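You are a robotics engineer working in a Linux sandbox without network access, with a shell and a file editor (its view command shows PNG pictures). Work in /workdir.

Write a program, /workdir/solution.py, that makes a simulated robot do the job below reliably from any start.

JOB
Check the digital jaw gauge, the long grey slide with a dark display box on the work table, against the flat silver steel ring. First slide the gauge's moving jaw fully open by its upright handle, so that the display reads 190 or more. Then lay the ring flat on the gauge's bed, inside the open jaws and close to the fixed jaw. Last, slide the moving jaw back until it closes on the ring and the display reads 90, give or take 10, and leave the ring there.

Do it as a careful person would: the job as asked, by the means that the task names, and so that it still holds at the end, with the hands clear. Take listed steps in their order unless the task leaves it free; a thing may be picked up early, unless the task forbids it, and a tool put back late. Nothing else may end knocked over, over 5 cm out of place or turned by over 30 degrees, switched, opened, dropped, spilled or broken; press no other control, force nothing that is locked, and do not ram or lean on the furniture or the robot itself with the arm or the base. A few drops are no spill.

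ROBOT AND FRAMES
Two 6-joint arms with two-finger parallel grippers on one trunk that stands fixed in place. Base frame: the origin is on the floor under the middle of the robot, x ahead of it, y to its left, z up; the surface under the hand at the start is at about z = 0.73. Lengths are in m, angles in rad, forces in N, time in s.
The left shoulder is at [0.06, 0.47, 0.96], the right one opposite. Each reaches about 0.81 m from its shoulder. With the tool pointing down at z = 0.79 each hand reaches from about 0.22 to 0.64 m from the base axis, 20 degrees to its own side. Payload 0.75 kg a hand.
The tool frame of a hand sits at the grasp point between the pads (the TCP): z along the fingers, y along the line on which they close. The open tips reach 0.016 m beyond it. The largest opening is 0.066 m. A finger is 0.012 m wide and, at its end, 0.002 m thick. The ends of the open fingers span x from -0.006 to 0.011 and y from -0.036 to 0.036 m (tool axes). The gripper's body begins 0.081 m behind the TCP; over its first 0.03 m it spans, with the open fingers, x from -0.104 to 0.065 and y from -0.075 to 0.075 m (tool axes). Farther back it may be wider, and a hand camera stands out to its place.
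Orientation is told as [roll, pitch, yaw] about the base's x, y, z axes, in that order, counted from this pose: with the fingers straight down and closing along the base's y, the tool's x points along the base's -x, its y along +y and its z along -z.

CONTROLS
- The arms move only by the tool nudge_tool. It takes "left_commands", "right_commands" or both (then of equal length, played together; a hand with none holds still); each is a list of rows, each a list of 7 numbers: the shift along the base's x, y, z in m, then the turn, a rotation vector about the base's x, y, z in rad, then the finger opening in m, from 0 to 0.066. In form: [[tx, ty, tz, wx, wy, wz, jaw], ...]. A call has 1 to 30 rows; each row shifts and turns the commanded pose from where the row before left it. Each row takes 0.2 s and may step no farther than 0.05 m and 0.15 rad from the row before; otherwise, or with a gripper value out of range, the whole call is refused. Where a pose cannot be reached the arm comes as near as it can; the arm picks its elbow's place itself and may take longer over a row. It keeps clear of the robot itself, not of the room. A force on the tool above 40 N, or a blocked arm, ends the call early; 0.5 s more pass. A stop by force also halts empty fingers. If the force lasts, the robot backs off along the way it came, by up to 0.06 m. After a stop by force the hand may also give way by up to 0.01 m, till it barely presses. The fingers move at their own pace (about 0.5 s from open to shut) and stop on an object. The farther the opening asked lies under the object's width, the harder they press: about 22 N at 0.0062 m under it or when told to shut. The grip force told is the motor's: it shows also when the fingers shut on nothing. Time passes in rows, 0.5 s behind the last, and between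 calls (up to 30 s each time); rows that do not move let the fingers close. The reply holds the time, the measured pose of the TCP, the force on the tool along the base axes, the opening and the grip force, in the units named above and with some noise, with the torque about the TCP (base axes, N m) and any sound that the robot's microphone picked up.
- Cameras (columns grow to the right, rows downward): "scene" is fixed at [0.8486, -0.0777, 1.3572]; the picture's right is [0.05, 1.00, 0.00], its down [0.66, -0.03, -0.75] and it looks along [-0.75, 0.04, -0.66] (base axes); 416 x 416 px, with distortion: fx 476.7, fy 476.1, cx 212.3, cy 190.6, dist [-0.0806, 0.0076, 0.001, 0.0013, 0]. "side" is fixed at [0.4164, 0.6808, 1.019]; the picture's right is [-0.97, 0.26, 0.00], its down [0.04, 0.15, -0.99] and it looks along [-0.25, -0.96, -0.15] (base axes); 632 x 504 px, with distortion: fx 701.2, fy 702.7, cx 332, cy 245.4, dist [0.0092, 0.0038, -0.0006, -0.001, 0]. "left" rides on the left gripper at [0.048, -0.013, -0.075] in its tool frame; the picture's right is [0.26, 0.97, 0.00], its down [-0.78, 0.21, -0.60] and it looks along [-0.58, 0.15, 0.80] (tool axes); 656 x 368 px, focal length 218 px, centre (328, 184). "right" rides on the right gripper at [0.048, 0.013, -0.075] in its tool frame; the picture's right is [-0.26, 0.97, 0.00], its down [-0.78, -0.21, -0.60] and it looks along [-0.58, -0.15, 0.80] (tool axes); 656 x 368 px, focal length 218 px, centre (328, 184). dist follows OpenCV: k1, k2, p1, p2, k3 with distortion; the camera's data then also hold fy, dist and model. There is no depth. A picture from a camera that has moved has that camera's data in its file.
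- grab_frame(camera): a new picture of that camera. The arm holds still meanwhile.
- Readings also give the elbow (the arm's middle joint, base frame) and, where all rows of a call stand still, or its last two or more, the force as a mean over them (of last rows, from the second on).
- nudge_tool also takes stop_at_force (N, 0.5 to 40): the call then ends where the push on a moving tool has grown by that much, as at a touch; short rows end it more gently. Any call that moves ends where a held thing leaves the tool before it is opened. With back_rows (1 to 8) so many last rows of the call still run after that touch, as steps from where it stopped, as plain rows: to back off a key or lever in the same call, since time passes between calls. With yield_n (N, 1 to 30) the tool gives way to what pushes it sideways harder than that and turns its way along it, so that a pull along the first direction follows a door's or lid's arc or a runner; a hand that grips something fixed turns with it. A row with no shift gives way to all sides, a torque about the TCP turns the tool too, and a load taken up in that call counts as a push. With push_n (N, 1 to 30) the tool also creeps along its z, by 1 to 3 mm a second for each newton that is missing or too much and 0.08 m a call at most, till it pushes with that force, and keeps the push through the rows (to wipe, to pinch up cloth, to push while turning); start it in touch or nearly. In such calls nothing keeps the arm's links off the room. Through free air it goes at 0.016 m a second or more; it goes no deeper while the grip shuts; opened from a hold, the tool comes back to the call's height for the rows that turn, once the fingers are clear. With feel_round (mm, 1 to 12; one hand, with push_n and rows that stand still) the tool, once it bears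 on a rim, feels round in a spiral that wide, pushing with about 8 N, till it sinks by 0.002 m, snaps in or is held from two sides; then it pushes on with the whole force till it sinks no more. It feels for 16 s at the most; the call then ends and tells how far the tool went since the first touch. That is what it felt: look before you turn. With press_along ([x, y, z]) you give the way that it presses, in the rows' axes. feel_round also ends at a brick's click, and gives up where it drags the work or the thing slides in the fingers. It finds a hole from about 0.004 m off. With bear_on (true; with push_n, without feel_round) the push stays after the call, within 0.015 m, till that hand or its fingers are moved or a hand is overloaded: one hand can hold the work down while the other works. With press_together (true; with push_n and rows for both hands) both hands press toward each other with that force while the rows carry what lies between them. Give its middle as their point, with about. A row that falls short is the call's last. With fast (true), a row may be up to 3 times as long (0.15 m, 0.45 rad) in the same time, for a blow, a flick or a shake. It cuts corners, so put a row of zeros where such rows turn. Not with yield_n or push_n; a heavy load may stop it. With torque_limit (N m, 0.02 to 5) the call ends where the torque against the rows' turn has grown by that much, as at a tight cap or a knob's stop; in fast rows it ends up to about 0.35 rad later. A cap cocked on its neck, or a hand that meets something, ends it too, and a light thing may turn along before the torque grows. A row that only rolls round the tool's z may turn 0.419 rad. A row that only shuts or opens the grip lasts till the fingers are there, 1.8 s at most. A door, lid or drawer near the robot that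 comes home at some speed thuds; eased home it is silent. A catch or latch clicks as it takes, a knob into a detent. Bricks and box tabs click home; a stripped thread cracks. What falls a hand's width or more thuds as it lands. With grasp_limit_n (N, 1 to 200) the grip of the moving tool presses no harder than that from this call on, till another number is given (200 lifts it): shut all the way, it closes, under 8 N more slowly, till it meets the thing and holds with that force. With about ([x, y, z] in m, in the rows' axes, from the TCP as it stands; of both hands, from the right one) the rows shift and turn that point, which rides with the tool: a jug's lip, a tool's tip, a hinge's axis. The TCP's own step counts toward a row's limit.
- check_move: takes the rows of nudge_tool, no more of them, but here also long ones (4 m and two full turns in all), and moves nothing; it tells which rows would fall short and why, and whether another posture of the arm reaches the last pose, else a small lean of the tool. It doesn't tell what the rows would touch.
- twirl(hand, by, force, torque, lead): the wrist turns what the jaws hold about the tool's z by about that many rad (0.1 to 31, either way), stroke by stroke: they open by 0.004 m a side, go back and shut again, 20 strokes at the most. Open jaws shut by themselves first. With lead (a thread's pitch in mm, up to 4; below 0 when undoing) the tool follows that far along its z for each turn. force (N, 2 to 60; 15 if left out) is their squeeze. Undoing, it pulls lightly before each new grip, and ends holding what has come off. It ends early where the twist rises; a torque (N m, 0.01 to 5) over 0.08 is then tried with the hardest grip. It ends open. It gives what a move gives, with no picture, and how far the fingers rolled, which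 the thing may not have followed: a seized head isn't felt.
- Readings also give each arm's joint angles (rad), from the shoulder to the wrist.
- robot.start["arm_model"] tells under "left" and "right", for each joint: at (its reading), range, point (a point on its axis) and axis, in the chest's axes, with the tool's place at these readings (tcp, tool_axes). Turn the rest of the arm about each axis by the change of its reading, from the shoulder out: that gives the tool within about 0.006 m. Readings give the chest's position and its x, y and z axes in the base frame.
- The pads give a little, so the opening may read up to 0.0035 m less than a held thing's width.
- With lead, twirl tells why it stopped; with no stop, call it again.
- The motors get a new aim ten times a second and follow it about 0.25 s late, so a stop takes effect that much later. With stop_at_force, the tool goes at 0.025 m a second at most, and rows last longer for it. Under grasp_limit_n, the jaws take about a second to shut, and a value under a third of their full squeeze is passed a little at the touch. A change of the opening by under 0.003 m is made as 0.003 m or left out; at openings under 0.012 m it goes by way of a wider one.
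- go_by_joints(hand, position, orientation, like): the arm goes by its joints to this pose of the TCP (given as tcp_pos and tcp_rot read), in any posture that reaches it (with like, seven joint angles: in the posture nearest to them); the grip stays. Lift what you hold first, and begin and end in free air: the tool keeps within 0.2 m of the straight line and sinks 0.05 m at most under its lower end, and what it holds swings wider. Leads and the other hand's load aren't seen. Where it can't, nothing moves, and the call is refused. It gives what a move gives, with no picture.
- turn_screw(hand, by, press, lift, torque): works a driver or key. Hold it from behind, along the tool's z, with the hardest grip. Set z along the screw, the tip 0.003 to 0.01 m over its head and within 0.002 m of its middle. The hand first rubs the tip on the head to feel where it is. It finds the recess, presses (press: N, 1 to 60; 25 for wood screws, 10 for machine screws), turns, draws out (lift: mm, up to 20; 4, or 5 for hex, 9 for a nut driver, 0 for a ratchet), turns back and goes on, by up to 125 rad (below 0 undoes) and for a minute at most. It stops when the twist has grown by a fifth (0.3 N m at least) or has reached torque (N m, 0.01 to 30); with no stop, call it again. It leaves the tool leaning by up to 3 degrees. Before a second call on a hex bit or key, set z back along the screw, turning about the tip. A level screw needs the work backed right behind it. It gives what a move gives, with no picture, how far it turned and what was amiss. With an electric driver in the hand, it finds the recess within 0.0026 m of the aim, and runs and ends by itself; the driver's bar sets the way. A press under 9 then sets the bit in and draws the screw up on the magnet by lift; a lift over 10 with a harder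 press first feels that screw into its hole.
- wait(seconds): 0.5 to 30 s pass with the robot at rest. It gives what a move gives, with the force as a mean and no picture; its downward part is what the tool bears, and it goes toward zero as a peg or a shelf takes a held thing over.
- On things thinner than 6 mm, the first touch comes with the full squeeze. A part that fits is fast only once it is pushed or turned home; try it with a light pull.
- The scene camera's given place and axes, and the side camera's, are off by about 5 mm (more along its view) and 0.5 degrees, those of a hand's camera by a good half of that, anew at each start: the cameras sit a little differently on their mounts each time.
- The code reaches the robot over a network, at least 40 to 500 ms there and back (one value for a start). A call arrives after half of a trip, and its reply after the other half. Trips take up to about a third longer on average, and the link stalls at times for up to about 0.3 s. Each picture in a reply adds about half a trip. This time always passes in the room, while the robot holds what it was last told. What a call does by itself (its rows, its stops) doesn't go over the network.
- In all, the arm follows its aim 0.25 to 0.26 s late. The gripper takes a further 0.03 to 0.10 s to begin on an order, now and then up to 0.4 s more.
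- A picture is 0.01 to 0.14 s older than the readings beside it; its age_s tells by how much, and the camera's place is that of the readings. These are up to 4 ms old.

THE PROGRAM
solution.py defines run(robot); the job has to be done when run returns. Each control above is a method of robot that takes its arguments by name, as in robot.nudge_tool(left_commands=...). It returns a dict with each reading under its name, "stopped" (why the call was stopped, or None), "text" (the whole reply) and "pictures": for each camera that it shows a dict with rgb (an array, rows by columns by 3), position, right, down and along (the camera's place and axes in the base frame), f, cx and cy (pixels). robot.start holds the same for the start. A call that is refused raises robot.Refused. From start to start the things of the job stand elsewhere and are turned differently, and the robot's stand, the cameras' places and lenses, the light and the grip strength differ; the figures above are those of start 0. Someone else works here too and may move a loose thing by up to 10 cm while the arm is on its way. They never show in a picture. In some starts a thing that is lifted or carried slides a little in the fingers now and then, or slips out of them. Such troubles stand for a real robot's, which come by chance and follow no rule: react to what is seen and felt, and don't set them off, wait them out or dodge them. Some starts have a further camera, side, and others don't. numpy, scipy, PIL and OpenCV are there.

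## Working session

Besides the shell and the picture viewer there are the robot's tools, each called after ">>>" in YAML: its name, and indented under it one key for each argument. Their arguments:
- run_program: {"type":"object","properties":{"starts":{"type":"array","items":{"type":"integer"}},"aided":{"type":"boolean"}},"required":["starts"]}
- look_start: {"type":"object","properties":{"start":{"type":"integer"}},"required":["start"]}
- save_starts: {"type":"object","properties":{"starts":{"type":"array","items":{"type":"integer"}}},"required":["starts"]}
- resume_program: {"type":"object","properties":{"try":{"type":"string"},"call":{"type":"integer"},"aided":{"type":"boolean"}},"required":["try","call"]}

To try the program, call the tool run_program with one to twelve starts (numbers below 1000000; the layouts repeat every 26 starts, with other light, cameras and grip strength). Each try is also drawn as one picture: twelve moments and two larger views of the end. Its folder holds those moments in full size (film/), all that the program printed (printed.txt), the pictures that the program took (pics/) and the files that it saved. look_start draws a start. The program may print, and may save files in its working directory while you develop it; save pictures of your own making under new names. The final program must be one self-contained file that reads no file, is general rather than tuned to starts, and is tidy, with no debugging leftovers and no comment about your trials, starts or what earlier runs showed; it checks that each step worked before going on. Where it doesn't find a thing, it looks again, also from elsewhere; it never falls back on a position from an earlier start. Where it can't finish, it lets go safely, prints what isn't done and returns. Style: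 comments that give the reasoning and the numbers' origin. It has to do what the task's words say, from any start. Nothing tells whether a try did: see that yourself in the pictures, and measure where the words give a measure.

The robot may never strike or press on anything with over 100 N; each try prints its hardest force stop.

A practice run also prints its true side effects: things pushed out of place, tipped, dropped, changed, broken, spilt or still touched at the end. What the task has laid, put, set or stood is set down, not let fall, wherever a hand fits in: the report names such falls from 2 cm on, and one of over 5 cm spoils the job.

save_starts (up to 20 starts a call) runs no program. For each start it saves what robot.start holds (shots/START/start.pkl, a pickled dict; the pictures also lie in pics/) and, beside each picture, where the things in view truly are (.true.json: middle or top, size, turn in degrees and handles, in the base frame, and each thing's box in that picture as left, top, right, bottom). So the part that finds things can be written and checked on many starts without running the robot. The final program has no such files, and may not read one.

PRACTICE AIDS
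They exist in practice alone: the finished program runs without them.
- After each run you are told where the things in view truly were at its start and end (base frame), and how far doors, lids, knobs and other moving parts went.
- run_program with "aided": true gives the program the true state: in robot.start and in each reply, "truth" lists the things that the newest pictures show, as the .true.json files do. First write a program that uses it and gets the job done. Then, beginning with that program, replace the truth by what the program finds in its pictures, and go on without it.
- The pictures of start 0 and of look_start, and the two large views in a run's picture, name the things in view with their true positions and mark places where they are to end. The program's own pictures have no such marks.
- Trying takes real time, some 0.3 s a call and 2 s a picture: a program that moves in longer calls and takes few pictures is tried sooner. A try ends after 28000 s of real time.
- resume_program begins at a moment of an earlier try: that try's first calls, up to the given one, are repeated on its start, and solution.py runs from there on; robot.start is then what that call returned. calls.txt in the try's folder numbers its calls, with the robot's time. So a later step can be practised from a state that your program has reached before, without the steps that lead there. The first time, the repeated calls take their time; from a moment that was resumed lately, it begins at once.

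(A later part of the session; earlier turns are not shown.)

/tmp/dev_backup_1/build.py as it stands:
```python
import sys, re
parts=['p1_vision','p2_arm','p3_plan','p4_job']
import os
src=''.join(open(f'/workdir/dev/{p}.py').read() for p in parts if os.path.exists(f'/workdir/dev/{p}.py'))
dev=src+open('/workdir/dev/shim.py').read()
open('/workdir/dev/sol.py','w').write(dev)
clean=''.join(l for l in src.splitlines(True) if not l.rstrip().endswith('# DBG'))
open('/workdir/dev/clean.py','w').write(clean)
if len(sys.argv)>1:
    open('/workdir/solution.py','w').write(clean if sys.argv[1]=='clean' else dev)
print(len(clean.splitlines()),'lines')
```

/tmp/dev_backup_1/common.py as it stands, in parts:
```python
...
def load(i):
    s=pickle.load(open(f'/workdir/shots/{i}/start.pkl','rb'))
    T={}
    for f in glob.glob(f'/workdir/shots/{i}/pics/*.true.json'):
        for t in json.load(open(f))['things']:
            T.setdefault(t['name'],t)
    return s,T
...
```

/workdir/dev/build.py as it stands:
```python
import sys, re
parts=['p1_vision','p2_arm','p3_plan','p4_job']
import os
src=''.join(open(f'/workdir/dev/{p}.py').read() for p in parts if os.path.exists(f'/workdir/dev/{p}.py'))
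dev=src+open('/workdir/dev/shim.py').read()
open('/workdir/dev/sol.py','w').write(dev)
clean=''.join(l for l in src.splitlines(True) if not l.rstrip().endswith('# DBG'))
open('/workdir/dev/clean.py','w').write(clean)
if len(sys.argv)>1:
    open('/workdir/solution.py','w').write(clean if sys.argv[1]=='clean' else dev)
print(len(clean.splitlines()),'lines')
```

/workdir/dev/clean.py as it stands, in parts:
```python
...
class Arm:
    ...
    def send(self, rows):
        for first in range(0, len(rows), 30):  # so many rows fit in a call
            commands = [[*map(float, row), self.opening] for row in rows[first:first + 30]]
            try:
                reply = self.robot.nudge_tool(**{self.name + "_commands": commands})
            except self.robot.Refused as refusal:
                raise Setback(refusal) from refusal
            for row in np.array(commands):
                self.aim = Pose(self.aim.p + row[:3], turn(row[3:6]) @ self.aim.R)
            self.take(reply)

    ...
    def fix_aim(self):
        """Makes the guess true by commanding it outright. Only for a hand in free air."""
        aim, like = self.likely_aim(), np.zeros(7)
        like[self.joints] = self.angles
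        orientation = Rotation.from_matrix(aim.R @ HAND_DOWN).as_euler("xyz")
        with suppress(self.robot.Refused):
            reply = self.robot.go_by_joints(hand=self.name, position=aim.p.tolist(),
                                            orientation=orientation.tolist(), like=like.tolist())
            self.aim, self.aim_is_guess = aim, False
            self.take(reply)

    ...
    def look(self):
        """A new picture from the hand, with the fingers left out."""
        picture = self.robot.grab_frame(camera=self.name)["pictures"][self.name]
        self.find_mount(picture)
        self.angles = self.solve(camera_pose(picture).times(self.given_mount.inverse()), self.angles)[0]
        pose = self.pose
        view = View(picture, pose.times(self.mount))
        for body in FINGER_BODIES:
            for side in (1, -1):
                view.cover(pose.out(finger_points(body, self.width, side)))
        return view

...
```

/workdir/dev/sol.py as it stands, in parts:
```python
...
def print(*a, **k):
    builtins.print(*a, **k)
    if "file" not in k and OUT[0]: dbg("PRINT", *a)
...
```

View /workdir/runs/037_start227/film.png

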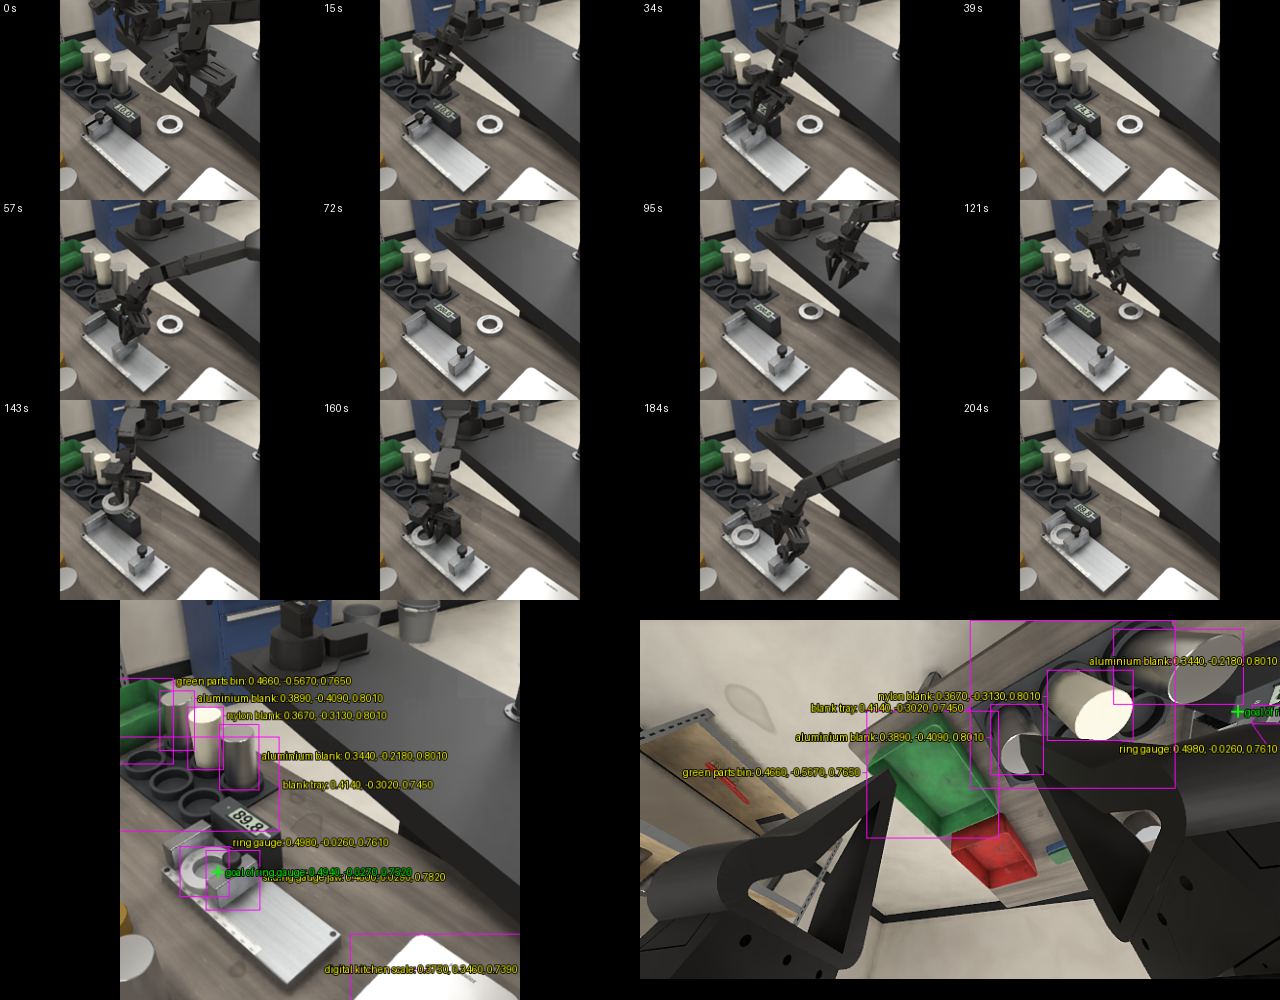

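View /workdir/runs/037_start223/film.png

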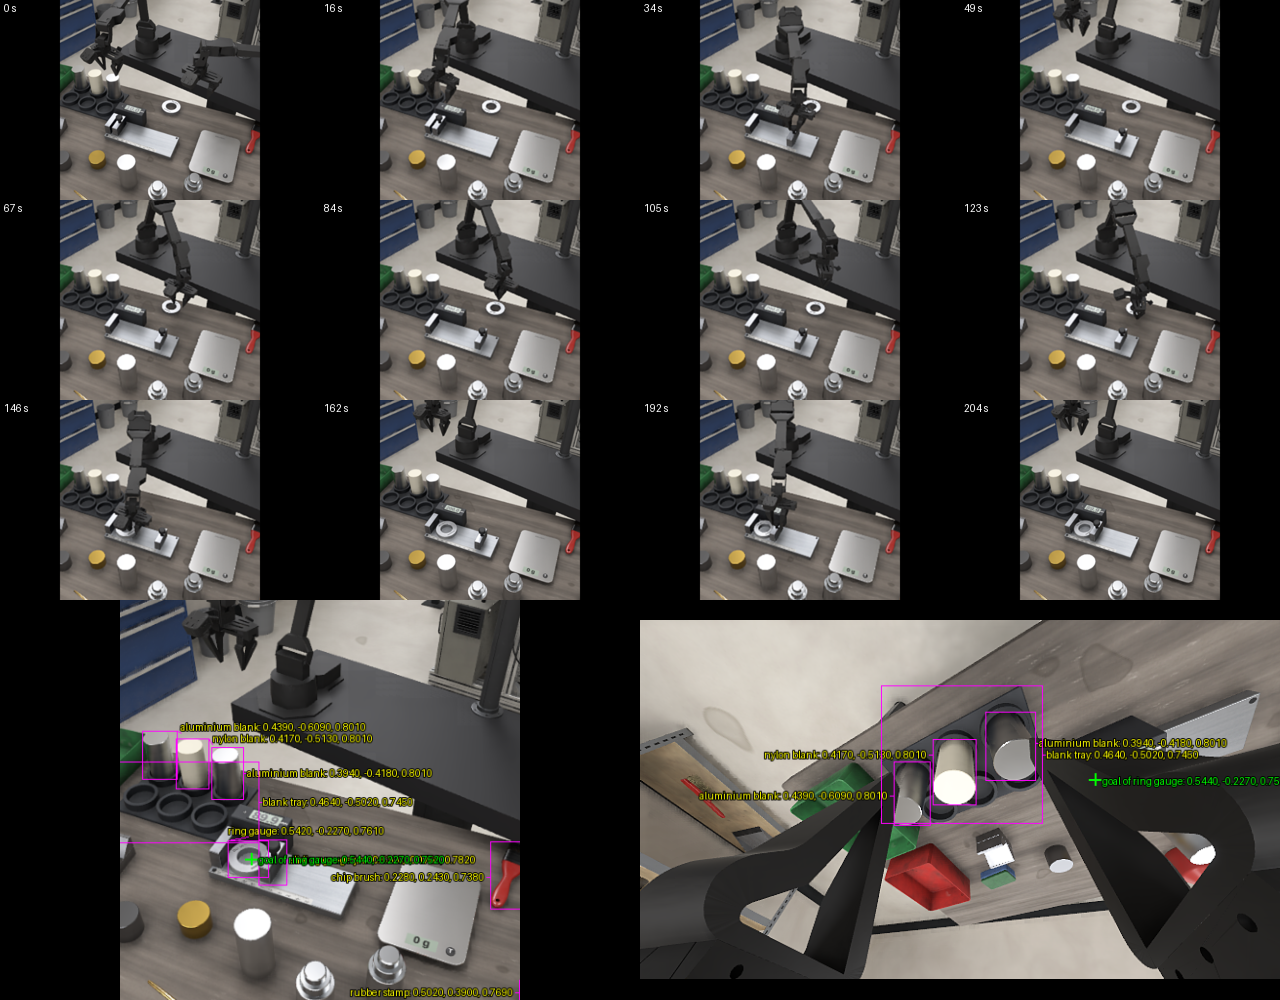

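```bash
cd /workdir; for r in 037_start227 037_start223; do sed -n '58,108p' runs/$r/calls.txt | tr '\n' ';' | sed 's/nudge_tool/n/g; s/grab_frame/g/g; s/go_by_joints/JOINTS/g'; echo; done; python3 - <<'E'
import json,glob
for r in ('037_start227','035_start201'):
    print(r)
    for f in sorted(glob.glob(f'/workdir/runs/{r}/pics/*.json'))[16:]:
        d=json.load(open(f)); print(f.split('/')[-1][:-5], d['position'] if 'scene' not in f else '', end=' | ')
    print()
E
```

```text
58 94.7 s n;59 98.6 s n;60 98.7 s g;61 113.9 s n;62 116.8 s n;63 117.9 s n;64 118.0 s g;65 120.6 s n;66 120.8 s g;67 122.6 s n;68 122.8 s g;69 125.0 s n;70 125.2 s g;71 126.7 s n;72 127.7 s n;73 129.0 s n;74 129.1 s g;75 130.8 s n;76 131.0 s g;77 135.5 s n;78 135.6 s g;79 142.6 s n;80 144.1 s n;81 144.2 s g;82 146.0 s n;83 146.2 s g;84 148.8 s n;85 149.0 s g;86 151.4 s n;87 152.5 s n;88 152.6 s g;89 154.8 s n;90 155.0 s g;91 156.5 s n;92 157.8 s n;93 157.9 s g;94 159.1 s JOINTS;95 160.2 s n;96 161.9 s n;97 163.1 s n;98 164.0 s JOINTS;99 167.1 s n;100 168.8 s n;101 173.2 s n;102 174.1 s JOINTS;103 174.3 s g;104 179.4 s n;105 179.6 s g;106 181.5 s n;107 181.6 s g;108 184.3 s n;
58 108.0 s g;59 110.1 s n;60 110.4 s g;61 112.9 s n;62 114.1 s n;63 115.3 s n;64 116.5 s n;65 116.8 s g;66 118.2 s n;67 119.5 s n;68 119.8 s g;69 121.5 s n;70 122.7 s n;71 124.0 s n;72 124.3 s g;73 126.0 s n;74 126.3 s g;75 130.8 s n;76 131.1 s g;77 135.6 s n;78 135.9 s g;79 138.1 s n;80 138.4 s g;81 140.9 s n;82 141.3 s g;83 143.8 s n;84 144.1 s g;85 146.3 s n;86 146.6 s g;87 148.4 s n;88 149.8 s n;89 150.2 s g;90 151.7 s n;91 153.1 s n;92 156.3 s n;93 158.1 s n;94 161.8 s n;95 162.1 s g;96 168.0 s n;97 169.2 s n;98 170.4 s n;99 171.6 s n;100 171.9 s g;101 174.3 s n;102 175.5 s n;103 176.8 s n;104 178.0 s n;105 178.3 s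 g;106 181.2 s n;107 181.5 s g;108 183.0 s n;
037_start227
046_left [0.3872, 0.0624, 0.8789] | 048_left [0.3766, 0.1096, 0.8793] | 050_left [0.3748, 0.1176, 0.8794] | 053_left [0.3709, 0.133, 0.8791] | 059_scene  | 063_left [0.1446, 0.0574, 0.973] | 066_left [0.1699, 0.0492, 0.8856] | 069_left [0.1871, 0.0491, 0.8405] | 074_scene  | 079_right [0.3693, -0.0992, 0.9742] | 082_right [0.3364, -0.0869, 0.8891] | 084_right [0.3211, -0.0843, 0.8389] | 086_right [0.3092, -0.0814, 0.807] | 091_right [0.3056, -0.0823, 0.8007] | 093_right [0.3048, -0.0841, 0.8103] | 096_right [0.3047, -0.0833, 0.9049] | 100_right [0.3709, -0.0491, 0.9137] | 102_right [0.4034, -0.0165, 0.9125] | 104_right [0.4085, -0.0016, 0.8848] | 108_right [0.4044, -0.0014, 0.8604] | 110_right [0.4131, -0.0112, 0.8331] | 113_right [0.4132, -0.0138, 0.8238] | 125_scene  | 127_left [0.345, 0.1288, 0.9772] | 129_left [0.3588, 0.1335, 0.9241] | 132_left [0.3752, 0.1309, 0.8817] | 135_left [0.3754, 0.1312, 0.8821] | 137_left [0.387, 0.0805, 0.882] | 139_left [0.3986, 0.0329, 0.8806] | 141_left [0.402, 0.0221, 0.881] | 147_scene  | 
035_start201
045_left [0.3844, 0.0601, 0.8777] | 048_left [0.3735, 0.1083, 0.878] | 050_left [0.3715, 0.1181, 0.8782] | 052_left [0.368, 0.1313, 0.8778] | 058_scene  | 063_right [0.2183, 0.0169, 1.0035] | 065_right [0.2256, 0.0138, 0.9051] | 068_right [0.2311, 0.0119, 0.8577] | 073_scene  | 077_right [0.379, -0.0946, 0.9788] | 079_right [0.3475, -0.0823, 0.8843] | 082_right [0.3303, -0.0818, 0.8365] | 084_right [0.3193, -0.0813, 0.8068] | 088_right [0.3154, -0.0812, 0.8013] | 091_right [0.3178, -0.0794, 0.8183] | 093_right [0.3215, -0.0793, 0.9126] | 097_right [0.3763, -0.0415, 0.9135] | 099_right [0.4074, -0.0062, 0.9131] | 103_right [0.4175, 0.0045, 0.904] | 105_right [0.4116, 0.0107, 0.8741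] | 107_right [0.4206, 0.0017, 0.845] | 120_scene  | 123_left [0.3408, 0.1389, 0.9798] | 127_left [0.3596, 0.1322, 0.9247] | 129_left [0.3739, 0.1299, 0.8825] | 132_left [0.3742, 0.1303, 0.8826] | 134_left [0.3862, 0.0799, 0.883] | 137_left [0.3971, 0.0336, 0.8828] | 139_left [0.4006, 0.0219, 0.8834] | 145_scene  | 
```

```bash
cd /workdir && python3 dev/build.py dev && md5sum dev/clean.py dev/final_b.py
```

```text
1333 lines
16114d1517fc9585c78262208fb0485a  dev/clean.py
16114d1517fc9585c78262208fb0485a  dev/final_b.py
```

>>> run_program:
  starts: [227,201]
  aided: true

```text
start 227: the program ran to its end; ended at 234 s after 152 calls; force stops 1, the hardest at 40 N; side effects: none; picture: runs/038_start227/film.png
truly, at the start (base frame, m): sliding gauge jaw middle [0.499, -0.048, 0.782], slid to 0.19 (shut 0.0, open 0.2); ring gauge middle [0.287, 0.035, 0.739], turned -1.0 degrees; jaw gauge bed top [0.491, -0.017, 0.752], turned 103.0 degrees; aluminium blank middle [0.344, -0.218, 0.801], turned 90.0 degrees; nylon blank middle [0.367, -0.313, 0.801], turned 90.0 degrees; digital kitchen scale middle [0.375, 0.346, 0.739], turned 103.0 degrees; stepped pin middle [0.579, 0.353, 0.792], turned 90.0 degrees; blank tray middle [0.414, -0.302, 0.745], turned 103.0 degrees; aluminium blank middle [0.389, -0.409, 0.801], turned 90.0 degrees; stepped pin middle [0.67, 0.271, 0.792], turned 90.0 degrees; aluminium blank middle [0.661, 0.136, 0.793], turned 90.0 degrees; chip brush middle [0.178, 0.443, 0.738], turned -177.0 degrees; brass slug middle [0.666, -0.017, 0.75], turned 90.0 degrees; rubber stamp middle [0.452, 0.59, 0.769], turned 103.0 degrees
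truly, at the end (base frame, m): sliding gauge jaw middle [0.48, 0.029, 0.782], slid to 0.1103 (shut 0.0, open 0.2); ring gauge middle [0.495, -0.027, 0.761], turned -82.0 degrees; jaw gauge bed top [0.491, -0.017, 0.752], turned 103.0 degrees; aluminium blank middle [0.389, -0.409, 0.801], turned 90.0 degrees; nylon blank middle [0.367, -0.313, 0.801], turned 90.0 degrees; digital kitchen scale middle [0.375, 0.346, 0.739], turned 103.0 degrees; aluminium blank middle [0.344, -0.218, 0.801], turned 90.0 degrees; green parts bin middle [0.466, -0.567, 0.765], turned 105.0 degrees; blank tray middle [0.414, -0.302, 0.745], turned 103.0 degrees; stepped pin middle [0.579, 0.353, 0.792], turned 90.0 degrees
truly, parts that move: sliding gauge jaw slides from 0 (shut) to 200 (open) mm: 190 at the start, -0 to 190 on the way, 110.3 at the end; digital kitchen scale tare button slides from 0 (shut) to 2 (open) mm: -0 at the start, -0 to -0 on the way, -0 at the end
Looking again, since the left arm has fallen short
The carry was held up: stopped in row 7 (right hand): the force on the tool passed its limit at 40 N (the readings are from after the stop); the commanded pose is now the measured one
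Done: the jaw is closed on the ring, at a gap of 89 mm.

start 201: the program ran to its end; ended at 179 s after 117 calls; force stops 0; side effects: none; picture: runs/038_start201/film.png
truly, at the start (base frame, m): sliding gauge jaw middle [0.499, -0.048, 0.782], slid to 0.19 (shut 0.0, open 0.2); ring gauge middle [0.287, 0.035, 0.739], turned -1.0 degrees; jaw gauge bed top [0.491, -0.017, 0.752], turned 103.0 degrees; aluminium blank middle [0.344, -0.218, 0.801], turned 90.0 degrees; nylon blank middle [0.367, -0.313, 0.801], turned 90.0 degrees; digital kitchen scale middle [0.375, 0.346, 0.739], turned 103.0 degrees; blank tray middle [0.414, -0.302, 0.745], turned 103.0 degrees; aluminium blank middle [0.389, -0.409, 0.801], turned 90.0 degrees; digital kitchen scale tare button middle [0.446, 0.419, 0.749], slid to -0.0 (shut 0.0, open 0.002); stepped pin middle [0.579, 0.353, 0.792], turned 90.0 degrees; aluminium blank middle [0.661, 0.136, 0.793], turned 90.0 degrees; stepped pin middle [0.67, 0.271, 0.792], turned 90.0 degrees; chip brush middle [0.178, 0.443, 0.738], turned -177.0 degrees; brass slug middle [0.666, -0.017, 0.75], turned 90.0 degrees
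truly, at the end (base frame, m): sliding gauge jaw middle [0.481, 0.028, 0.782], slid to 0.112 (shut 0.0, open 0.2); ring gauge middle [0.495, -0.028, 0.761], turned -29.0 degrees; jaw gauge bed top [0.491, -0.017, 0.752], turned 103.0 degrees; aluminium blank middle [0.389, -0.409, 0.801], turned 90.0 degrees; nylon blank middle [0.367, -0.313, 0.801], turned 90.0 degrees; digital kitchen scale tare button middle [0.446, 0.419, 0.749], slid to -0.0 (shut 0.0, open 0.002); chip brush middle [0.178, 0.443, 0.738], turned -177.0 degrees; digital kitchen scale middle [0.375, 0.346, 0.739], turned 103.0 degrees; green parts bin middle [0.466, -0.567, 0.765], turned 105.0 degrees; aluminium blank middle [0.344, -0.218, 0.801], turned 90.0 degrees; blank tray middle [0.414, -0.302, 0.745], turned 103.0 degrees; stepped pin middle [0.579, 0.353, 0.792], turned 90.0 degrees
truly, parts that move: sliding gauge jaw slides from 0 (shut) to 200 (open) mm: 190 at the start, -0 to 190 on the way, 112 at the end; digital kitchen scale tare button slides from 0 (shut) to 2 (open) mm: -0 at the start, -0 to -0 on the way, -0 at the end
Looking again, since the ring is not where it was
Done: the jaw is closed on the ring, at a gap of 88 mm.
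```

```bash
cd /workdir && python3 dev/build.py clean && md5sum solution.py; grep -n "PRINT" runs/038_start227/dbg.txt | cut -c1-160; n=$(grep -n "carry was held up" runs/038_start227/dbg.txt | head -1 | cut -d: -f1); sed -n "$((n-24)),$((n+22))p" runs/038_start227/dbg.txt | grep -v "grab_frame\|offsets" | cut -c1-235
```

```text
1333 lines
16114d1517fc9585c78262208fb0485a  solution.py
183:  96.5 PRINT Looking again, since the left arm has fallen short
336: 184.0 PRINT The carry was held up: stopped in row 7 (right hand): the force on the tool passed its limit at 40 N (the readings are from after the stop); th
441: 233.6 PRINT Done: the jaw is closed on the ring, at a gap of 89 mm.
 172.9   register q 0.65 n 127 move [ 4.7 -1.3 -0.9] [-17.1  -8.9  -3.1] gap 198.8  TRUE ring [ 98.7 184.9  97. ] tilt 1 gap 200.0
 172.9   ring q 0.42 [ 99.1 188.  100.2] tilt [15.1 -1.5] moved [ 0.  -0.9  0.4]  TRUE ring [ 98.7 184.9  97. ] tilt 1 gap 200.0
 172.9   held [  1.8 -34.5   1.7] [-342.7  -12.3 -939.4] w 19.5
 172.9 carry [ 44.1 190.   82.2] M 1.09
 178.1     #112 right [0.4353, -0.0182, 0.8625] F [-16.7, -21.1, -5.9] w 0.0195 33.0
 178.1    follow right 19 way [-1  1 -1 -1  1  1] short [  2.2  18.9   6.9 -16.1  -7.2  10.6] fric [ 4.3 10.7  7.3  1.5  3.6  2. ] droop [  0.7 -31.   -1.2   6.2  -3.2  -6.9] err [ -0.8  -2.6 -12.7 -20.8   2.3  -1.1] True
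 179.2     #113 right [0.4344, -0.0174, 0.8592] F [3.6, 3.0, 1.5] w 0.0195 32.8
 179.2    follow right 1 way [ 1  1  1 -1 -1  1] short [-3.2 13.1  5.7 -2.4 -2.7 -1.1] fric [ 4.3 14.5  7.3  1.5  3.6  2. ] droop [  1.6 -27.2   1.5  -0.2  -6.1  -2.6] err [  0.1  -3.4  -9.4 -14.3   8.   -1. ] True
 179.2   register q 0.62 n 215 move [-1.  -8.8  5.2] [-27.4 -21.9 -31.1] gap 198.8  TRUE ring [ 35.5  44.5 104. ] tilt 3 gap 200.0
 179.2   ring q 0.57 [ 35.8  44.4 103.6] tilt [ -1.8 -41.4] moved [ 0.8 -0.  -0.4]  TRUE ring [ 35.5  44.5 104. ] tilt 3 gap 200.0
 179.2   held [  1.3 -34.9   2.3] [-329.5   -5.1 -944.1] w 19.5
 179.2 carry [-19.2  46.4  85.6] M 1.30
 181.1     #115 right [0.4684, 0.0088, 0.8607] F [-22.8, -27.5, -7.3] w 0.0195 32.7
 181.1    follow right 3 way [-1  1 -1 -1  1 -1] short [  0.5  14.5 -14.5  -5.5  13.6  -3.1] fric [ 3.7 14.5  8.5  1.5  4.1  2. ] droop [  0.9 -21.9   2.7  -1.2  -6.6  -3.1] err [  0.3  -0.8  -4.6 -15.    3.3   2.6] True
 181.1   register q 0.66 n 278 move [-1.9 -3.5  0.6] [-3.9 10.9  1.1] gap 198.8  TRUE ring [ 53.4   6.5 107. ] tilt 1 gap 200.0
 181.1   ring q 0.61 [ 52.7   5.8 104.8] tilt [-19.7 -17.9] moved [ 0.2 -0.  -0.1]  TRUE ring [ 53.4   6.5 107. ] tilt 1 gap 200.0
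 181.1   held [  1.2 -35.1   2.4] [-327.1   -3.7 -945. ] w 19.5
 181.1 carry [-2.3  7.8 86.8] M 1.41
 184.0     #117 right [0.4755, 0.0195, 0.8329] F [7.4, 10.3, -0.8] w 0.0195 33.0 stopped in row 7 (right hand): the force on the tool passed its limit at 40 N (the readings are from after the stop); the commanded pose is now the measur
 184.0 PRINT The carry was held up: stopped in row 7 (right hand): the force on the tool passed its limit at 40 N (the readings are from after the stop); the commanded pose is now the measured one
 184.0   register q 0.56 n 233 move [-0.8 -1.7 -1. ] [1.9 4.8 0.9] gap 198.8  TRUE ring [61.8 -1.6 78. ] tilt 2 gap 200.0
 184.0   ring q 0.43 [62.  -3.  77.3] tilt [37.  -0.6] moved [0.1 0.4 0.6]  TRUE ring [61.8 -1.6 78. ] tilt 2 gap 200.0
 184.0   held [  0.8 -34.7   2. ] [-362.2  -20.9 -931.8] w 19.5
 184.0 carry [ 7.  -1.  59.3] M 1.45
 186.5     #119 right [0.4734, 0.0179, 0.8013] F [18.3, 22.6, -10.4] w 0.0191 33.1
 186.5    follow right 6 way [ 1  0  1 -1 -1  1] short [-2.2 -4.   5.6  4.2  1.  -1.5] fric [ 3.5 14.5 11.4  1.5  6.   2.6] droop [  1.  -16.2  -0.2  -3.3  -3.   -3.7] err [-0.1 -1.4  0.4 -0.1  4.5 -2.1] True
 186.5   register q 0.54 n 180 move [ 1.7  1.7 -0.3] [ 11.1 -23.6   0.3] gap 198.8  TRUE ring [61.1 -0.4 48. ] tilt 3 gap 200.0
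 186.5   ring q 0.32 [60.8 -0.2 46.8] tilt [-26.5  -5. ] moved [-0.3  0.  -0.4]  TRUE ring [61.1 -0.4 48. ] tilt 3 gap 200.0
 186.5   ring q 0.31 [60.7 -0.4 46.8] tilt [-31.5  -5.8] moved [-0.1 -0.1 -0.4]  TRUE ring [61.1 -0.4 48. ] tilt 3 gap 200.0
 186.5   held [  0.8 -34.7   2. ] [-362.2  -20.9 -931.8] w 19.1
 186.5 carry [ 5.7  1.5 29.2] M 1.44
 188.8     #121 right [0.4756, 0.0136, 0.7849] F [18.9, 26.4, -5.8] w 0.0191 32.9
 188.8    follow right 4 way [-1  1  1 -1 -1  1] short [ 2.1 11.1 -6.6 -7.4 11.5 -0.4] fric [ 3.5 14.5 11.4  1.5  6.   2.6] droop [  1.  -16.2  -0.2  -3.3  -3.   -3.7] err [ -1.3  -1.6  -5.4 -17.4   3.7   3.1] True
 188.8   register q 0.56 n 145 move [ 2.1  0.5 -0.7] [-3.1 -0.2 -4.5] gap 198.8  TRUE ring [56.7 -1.4 30. ] tilt 5 gap 200.0
 188.8   ring q 0.23 [57.  -1.2 30.3] tilt [-31.  -28.1] moved [-0.   0.5 -0.1]  TRUE ring [56.7 -1.4 30. ] tilt 5 gap 200.0
 188.8   ring q 0.34 [57.5  0.8 30. ] tilt [-85.4 -26.6] moved [-2.1  0.4 -0.4]  TRUE ring [56.7 -1.4 30. ] tilt 5 gap 200.0
```

```bash
cd /workdir && n=$(grep -n "fallen short" runs/038_start227/dbg.txt | head -1 | cut -d: -f1); sed -n "$((n-12)),$((n+3))p" runs/038_start227/dbg.txt | cut -c1-420
```

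```text
  90.4   ring q 0.96 [150.8 188.9  -1.7] tilt [  7.9 -10.1] moved [-0.4 -2.9  2.3]  TRUE ring [151.6 187.1  -4. ] tilt 0 gap 200.0
  93.1     #62 left [0.241, 0.0499, 0.8342] F [0.0, -1.9, 5.1] w 0.0449 0.0
  93.1    follow left 7 way [-1  1  1 -1 -1  1] short [ -1.2  -3.3  -3.    2.6   5.3 -11.8] fric [ 1.7 20.5  6.4  1.5  3.5  2. ] droop [  0.1 -18.   -5.6  -0.4  -5.9   3.4] err [ 0.7 -0.2  2.1  2.7 -1.2 -6. ] True
  93.1     #63 grab_frame {'camera': 'left'}
  93.1   ring q 0.88 [152.7 185.2  -5.2] tilt [10.6  1.6] moved [ 2.7 -0.3 -1.2]  TRUE ring [151.6 187.1  -4. ] tilt 0 gap 200.0
  93.1 stage 0.09 miss [-3.9  0.2 -1.2] 10.5
  95.1     #64 left [0.2606, 0.0477, 0.7885] F [-4.2, 10.7, 5.1] w 0.0449 0.0
  95.1    follow left 4 way [-1  1 -1 -1 -1  1] short [-1.7 -2.3  2.1  3.9 -2.1 -3.5] fric [ 2.3 18.8  6.4  1.5  3.5  2. ] droop [ -0.5 -19.6  -8.7   2.1  -0.6  -8.4] err [ 0.1  0.4  0.4 -1.7  2.4  0.4] True
  95.1     #65 grab_frame {'camera': 'left'}
  95.1   ring q 0.85 [154.  187.5  -4.9] tilt [-22.7  -1.6] moved [ 0.1  0.5 -0.9]  TRUE ring [151.6 187.1  -4. ] tilt 0 gap 200.0
  95.1 stage 0.04 miss [ 1.2 -1.   1. ] 21.4
  96.5     #66 left [0.2628, 0.0463, 0.7812] F [-5.2, 10.9, 5.7] w 0.0449 0.0
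  96.5 PRINT Looking again, since the left arm has fallen short
  99.0     #67 left [0.2506, 0.0475, 0.8235] F [3.8, -11.0, -8.0] w 0.0449 0.0
  99.0    follow left 8 way [ 1 -1  1  1  1 -1] short [ 3.6  3.7 -5.7 -6.5 11.8 15.2] fric [ 2.3 18.8  5.4  1.5  3.5  2. ] droop [ -2.2 -22.   -7.6   6.   -2.7 -11.9] err [-0.   0.   0.   4.6 -4.7 10.7] False
 100.6     #68 left [0.22, 0.0506, 0.9322] F [1.0, -1.0, -9.2] w 0.0449 0.1
```

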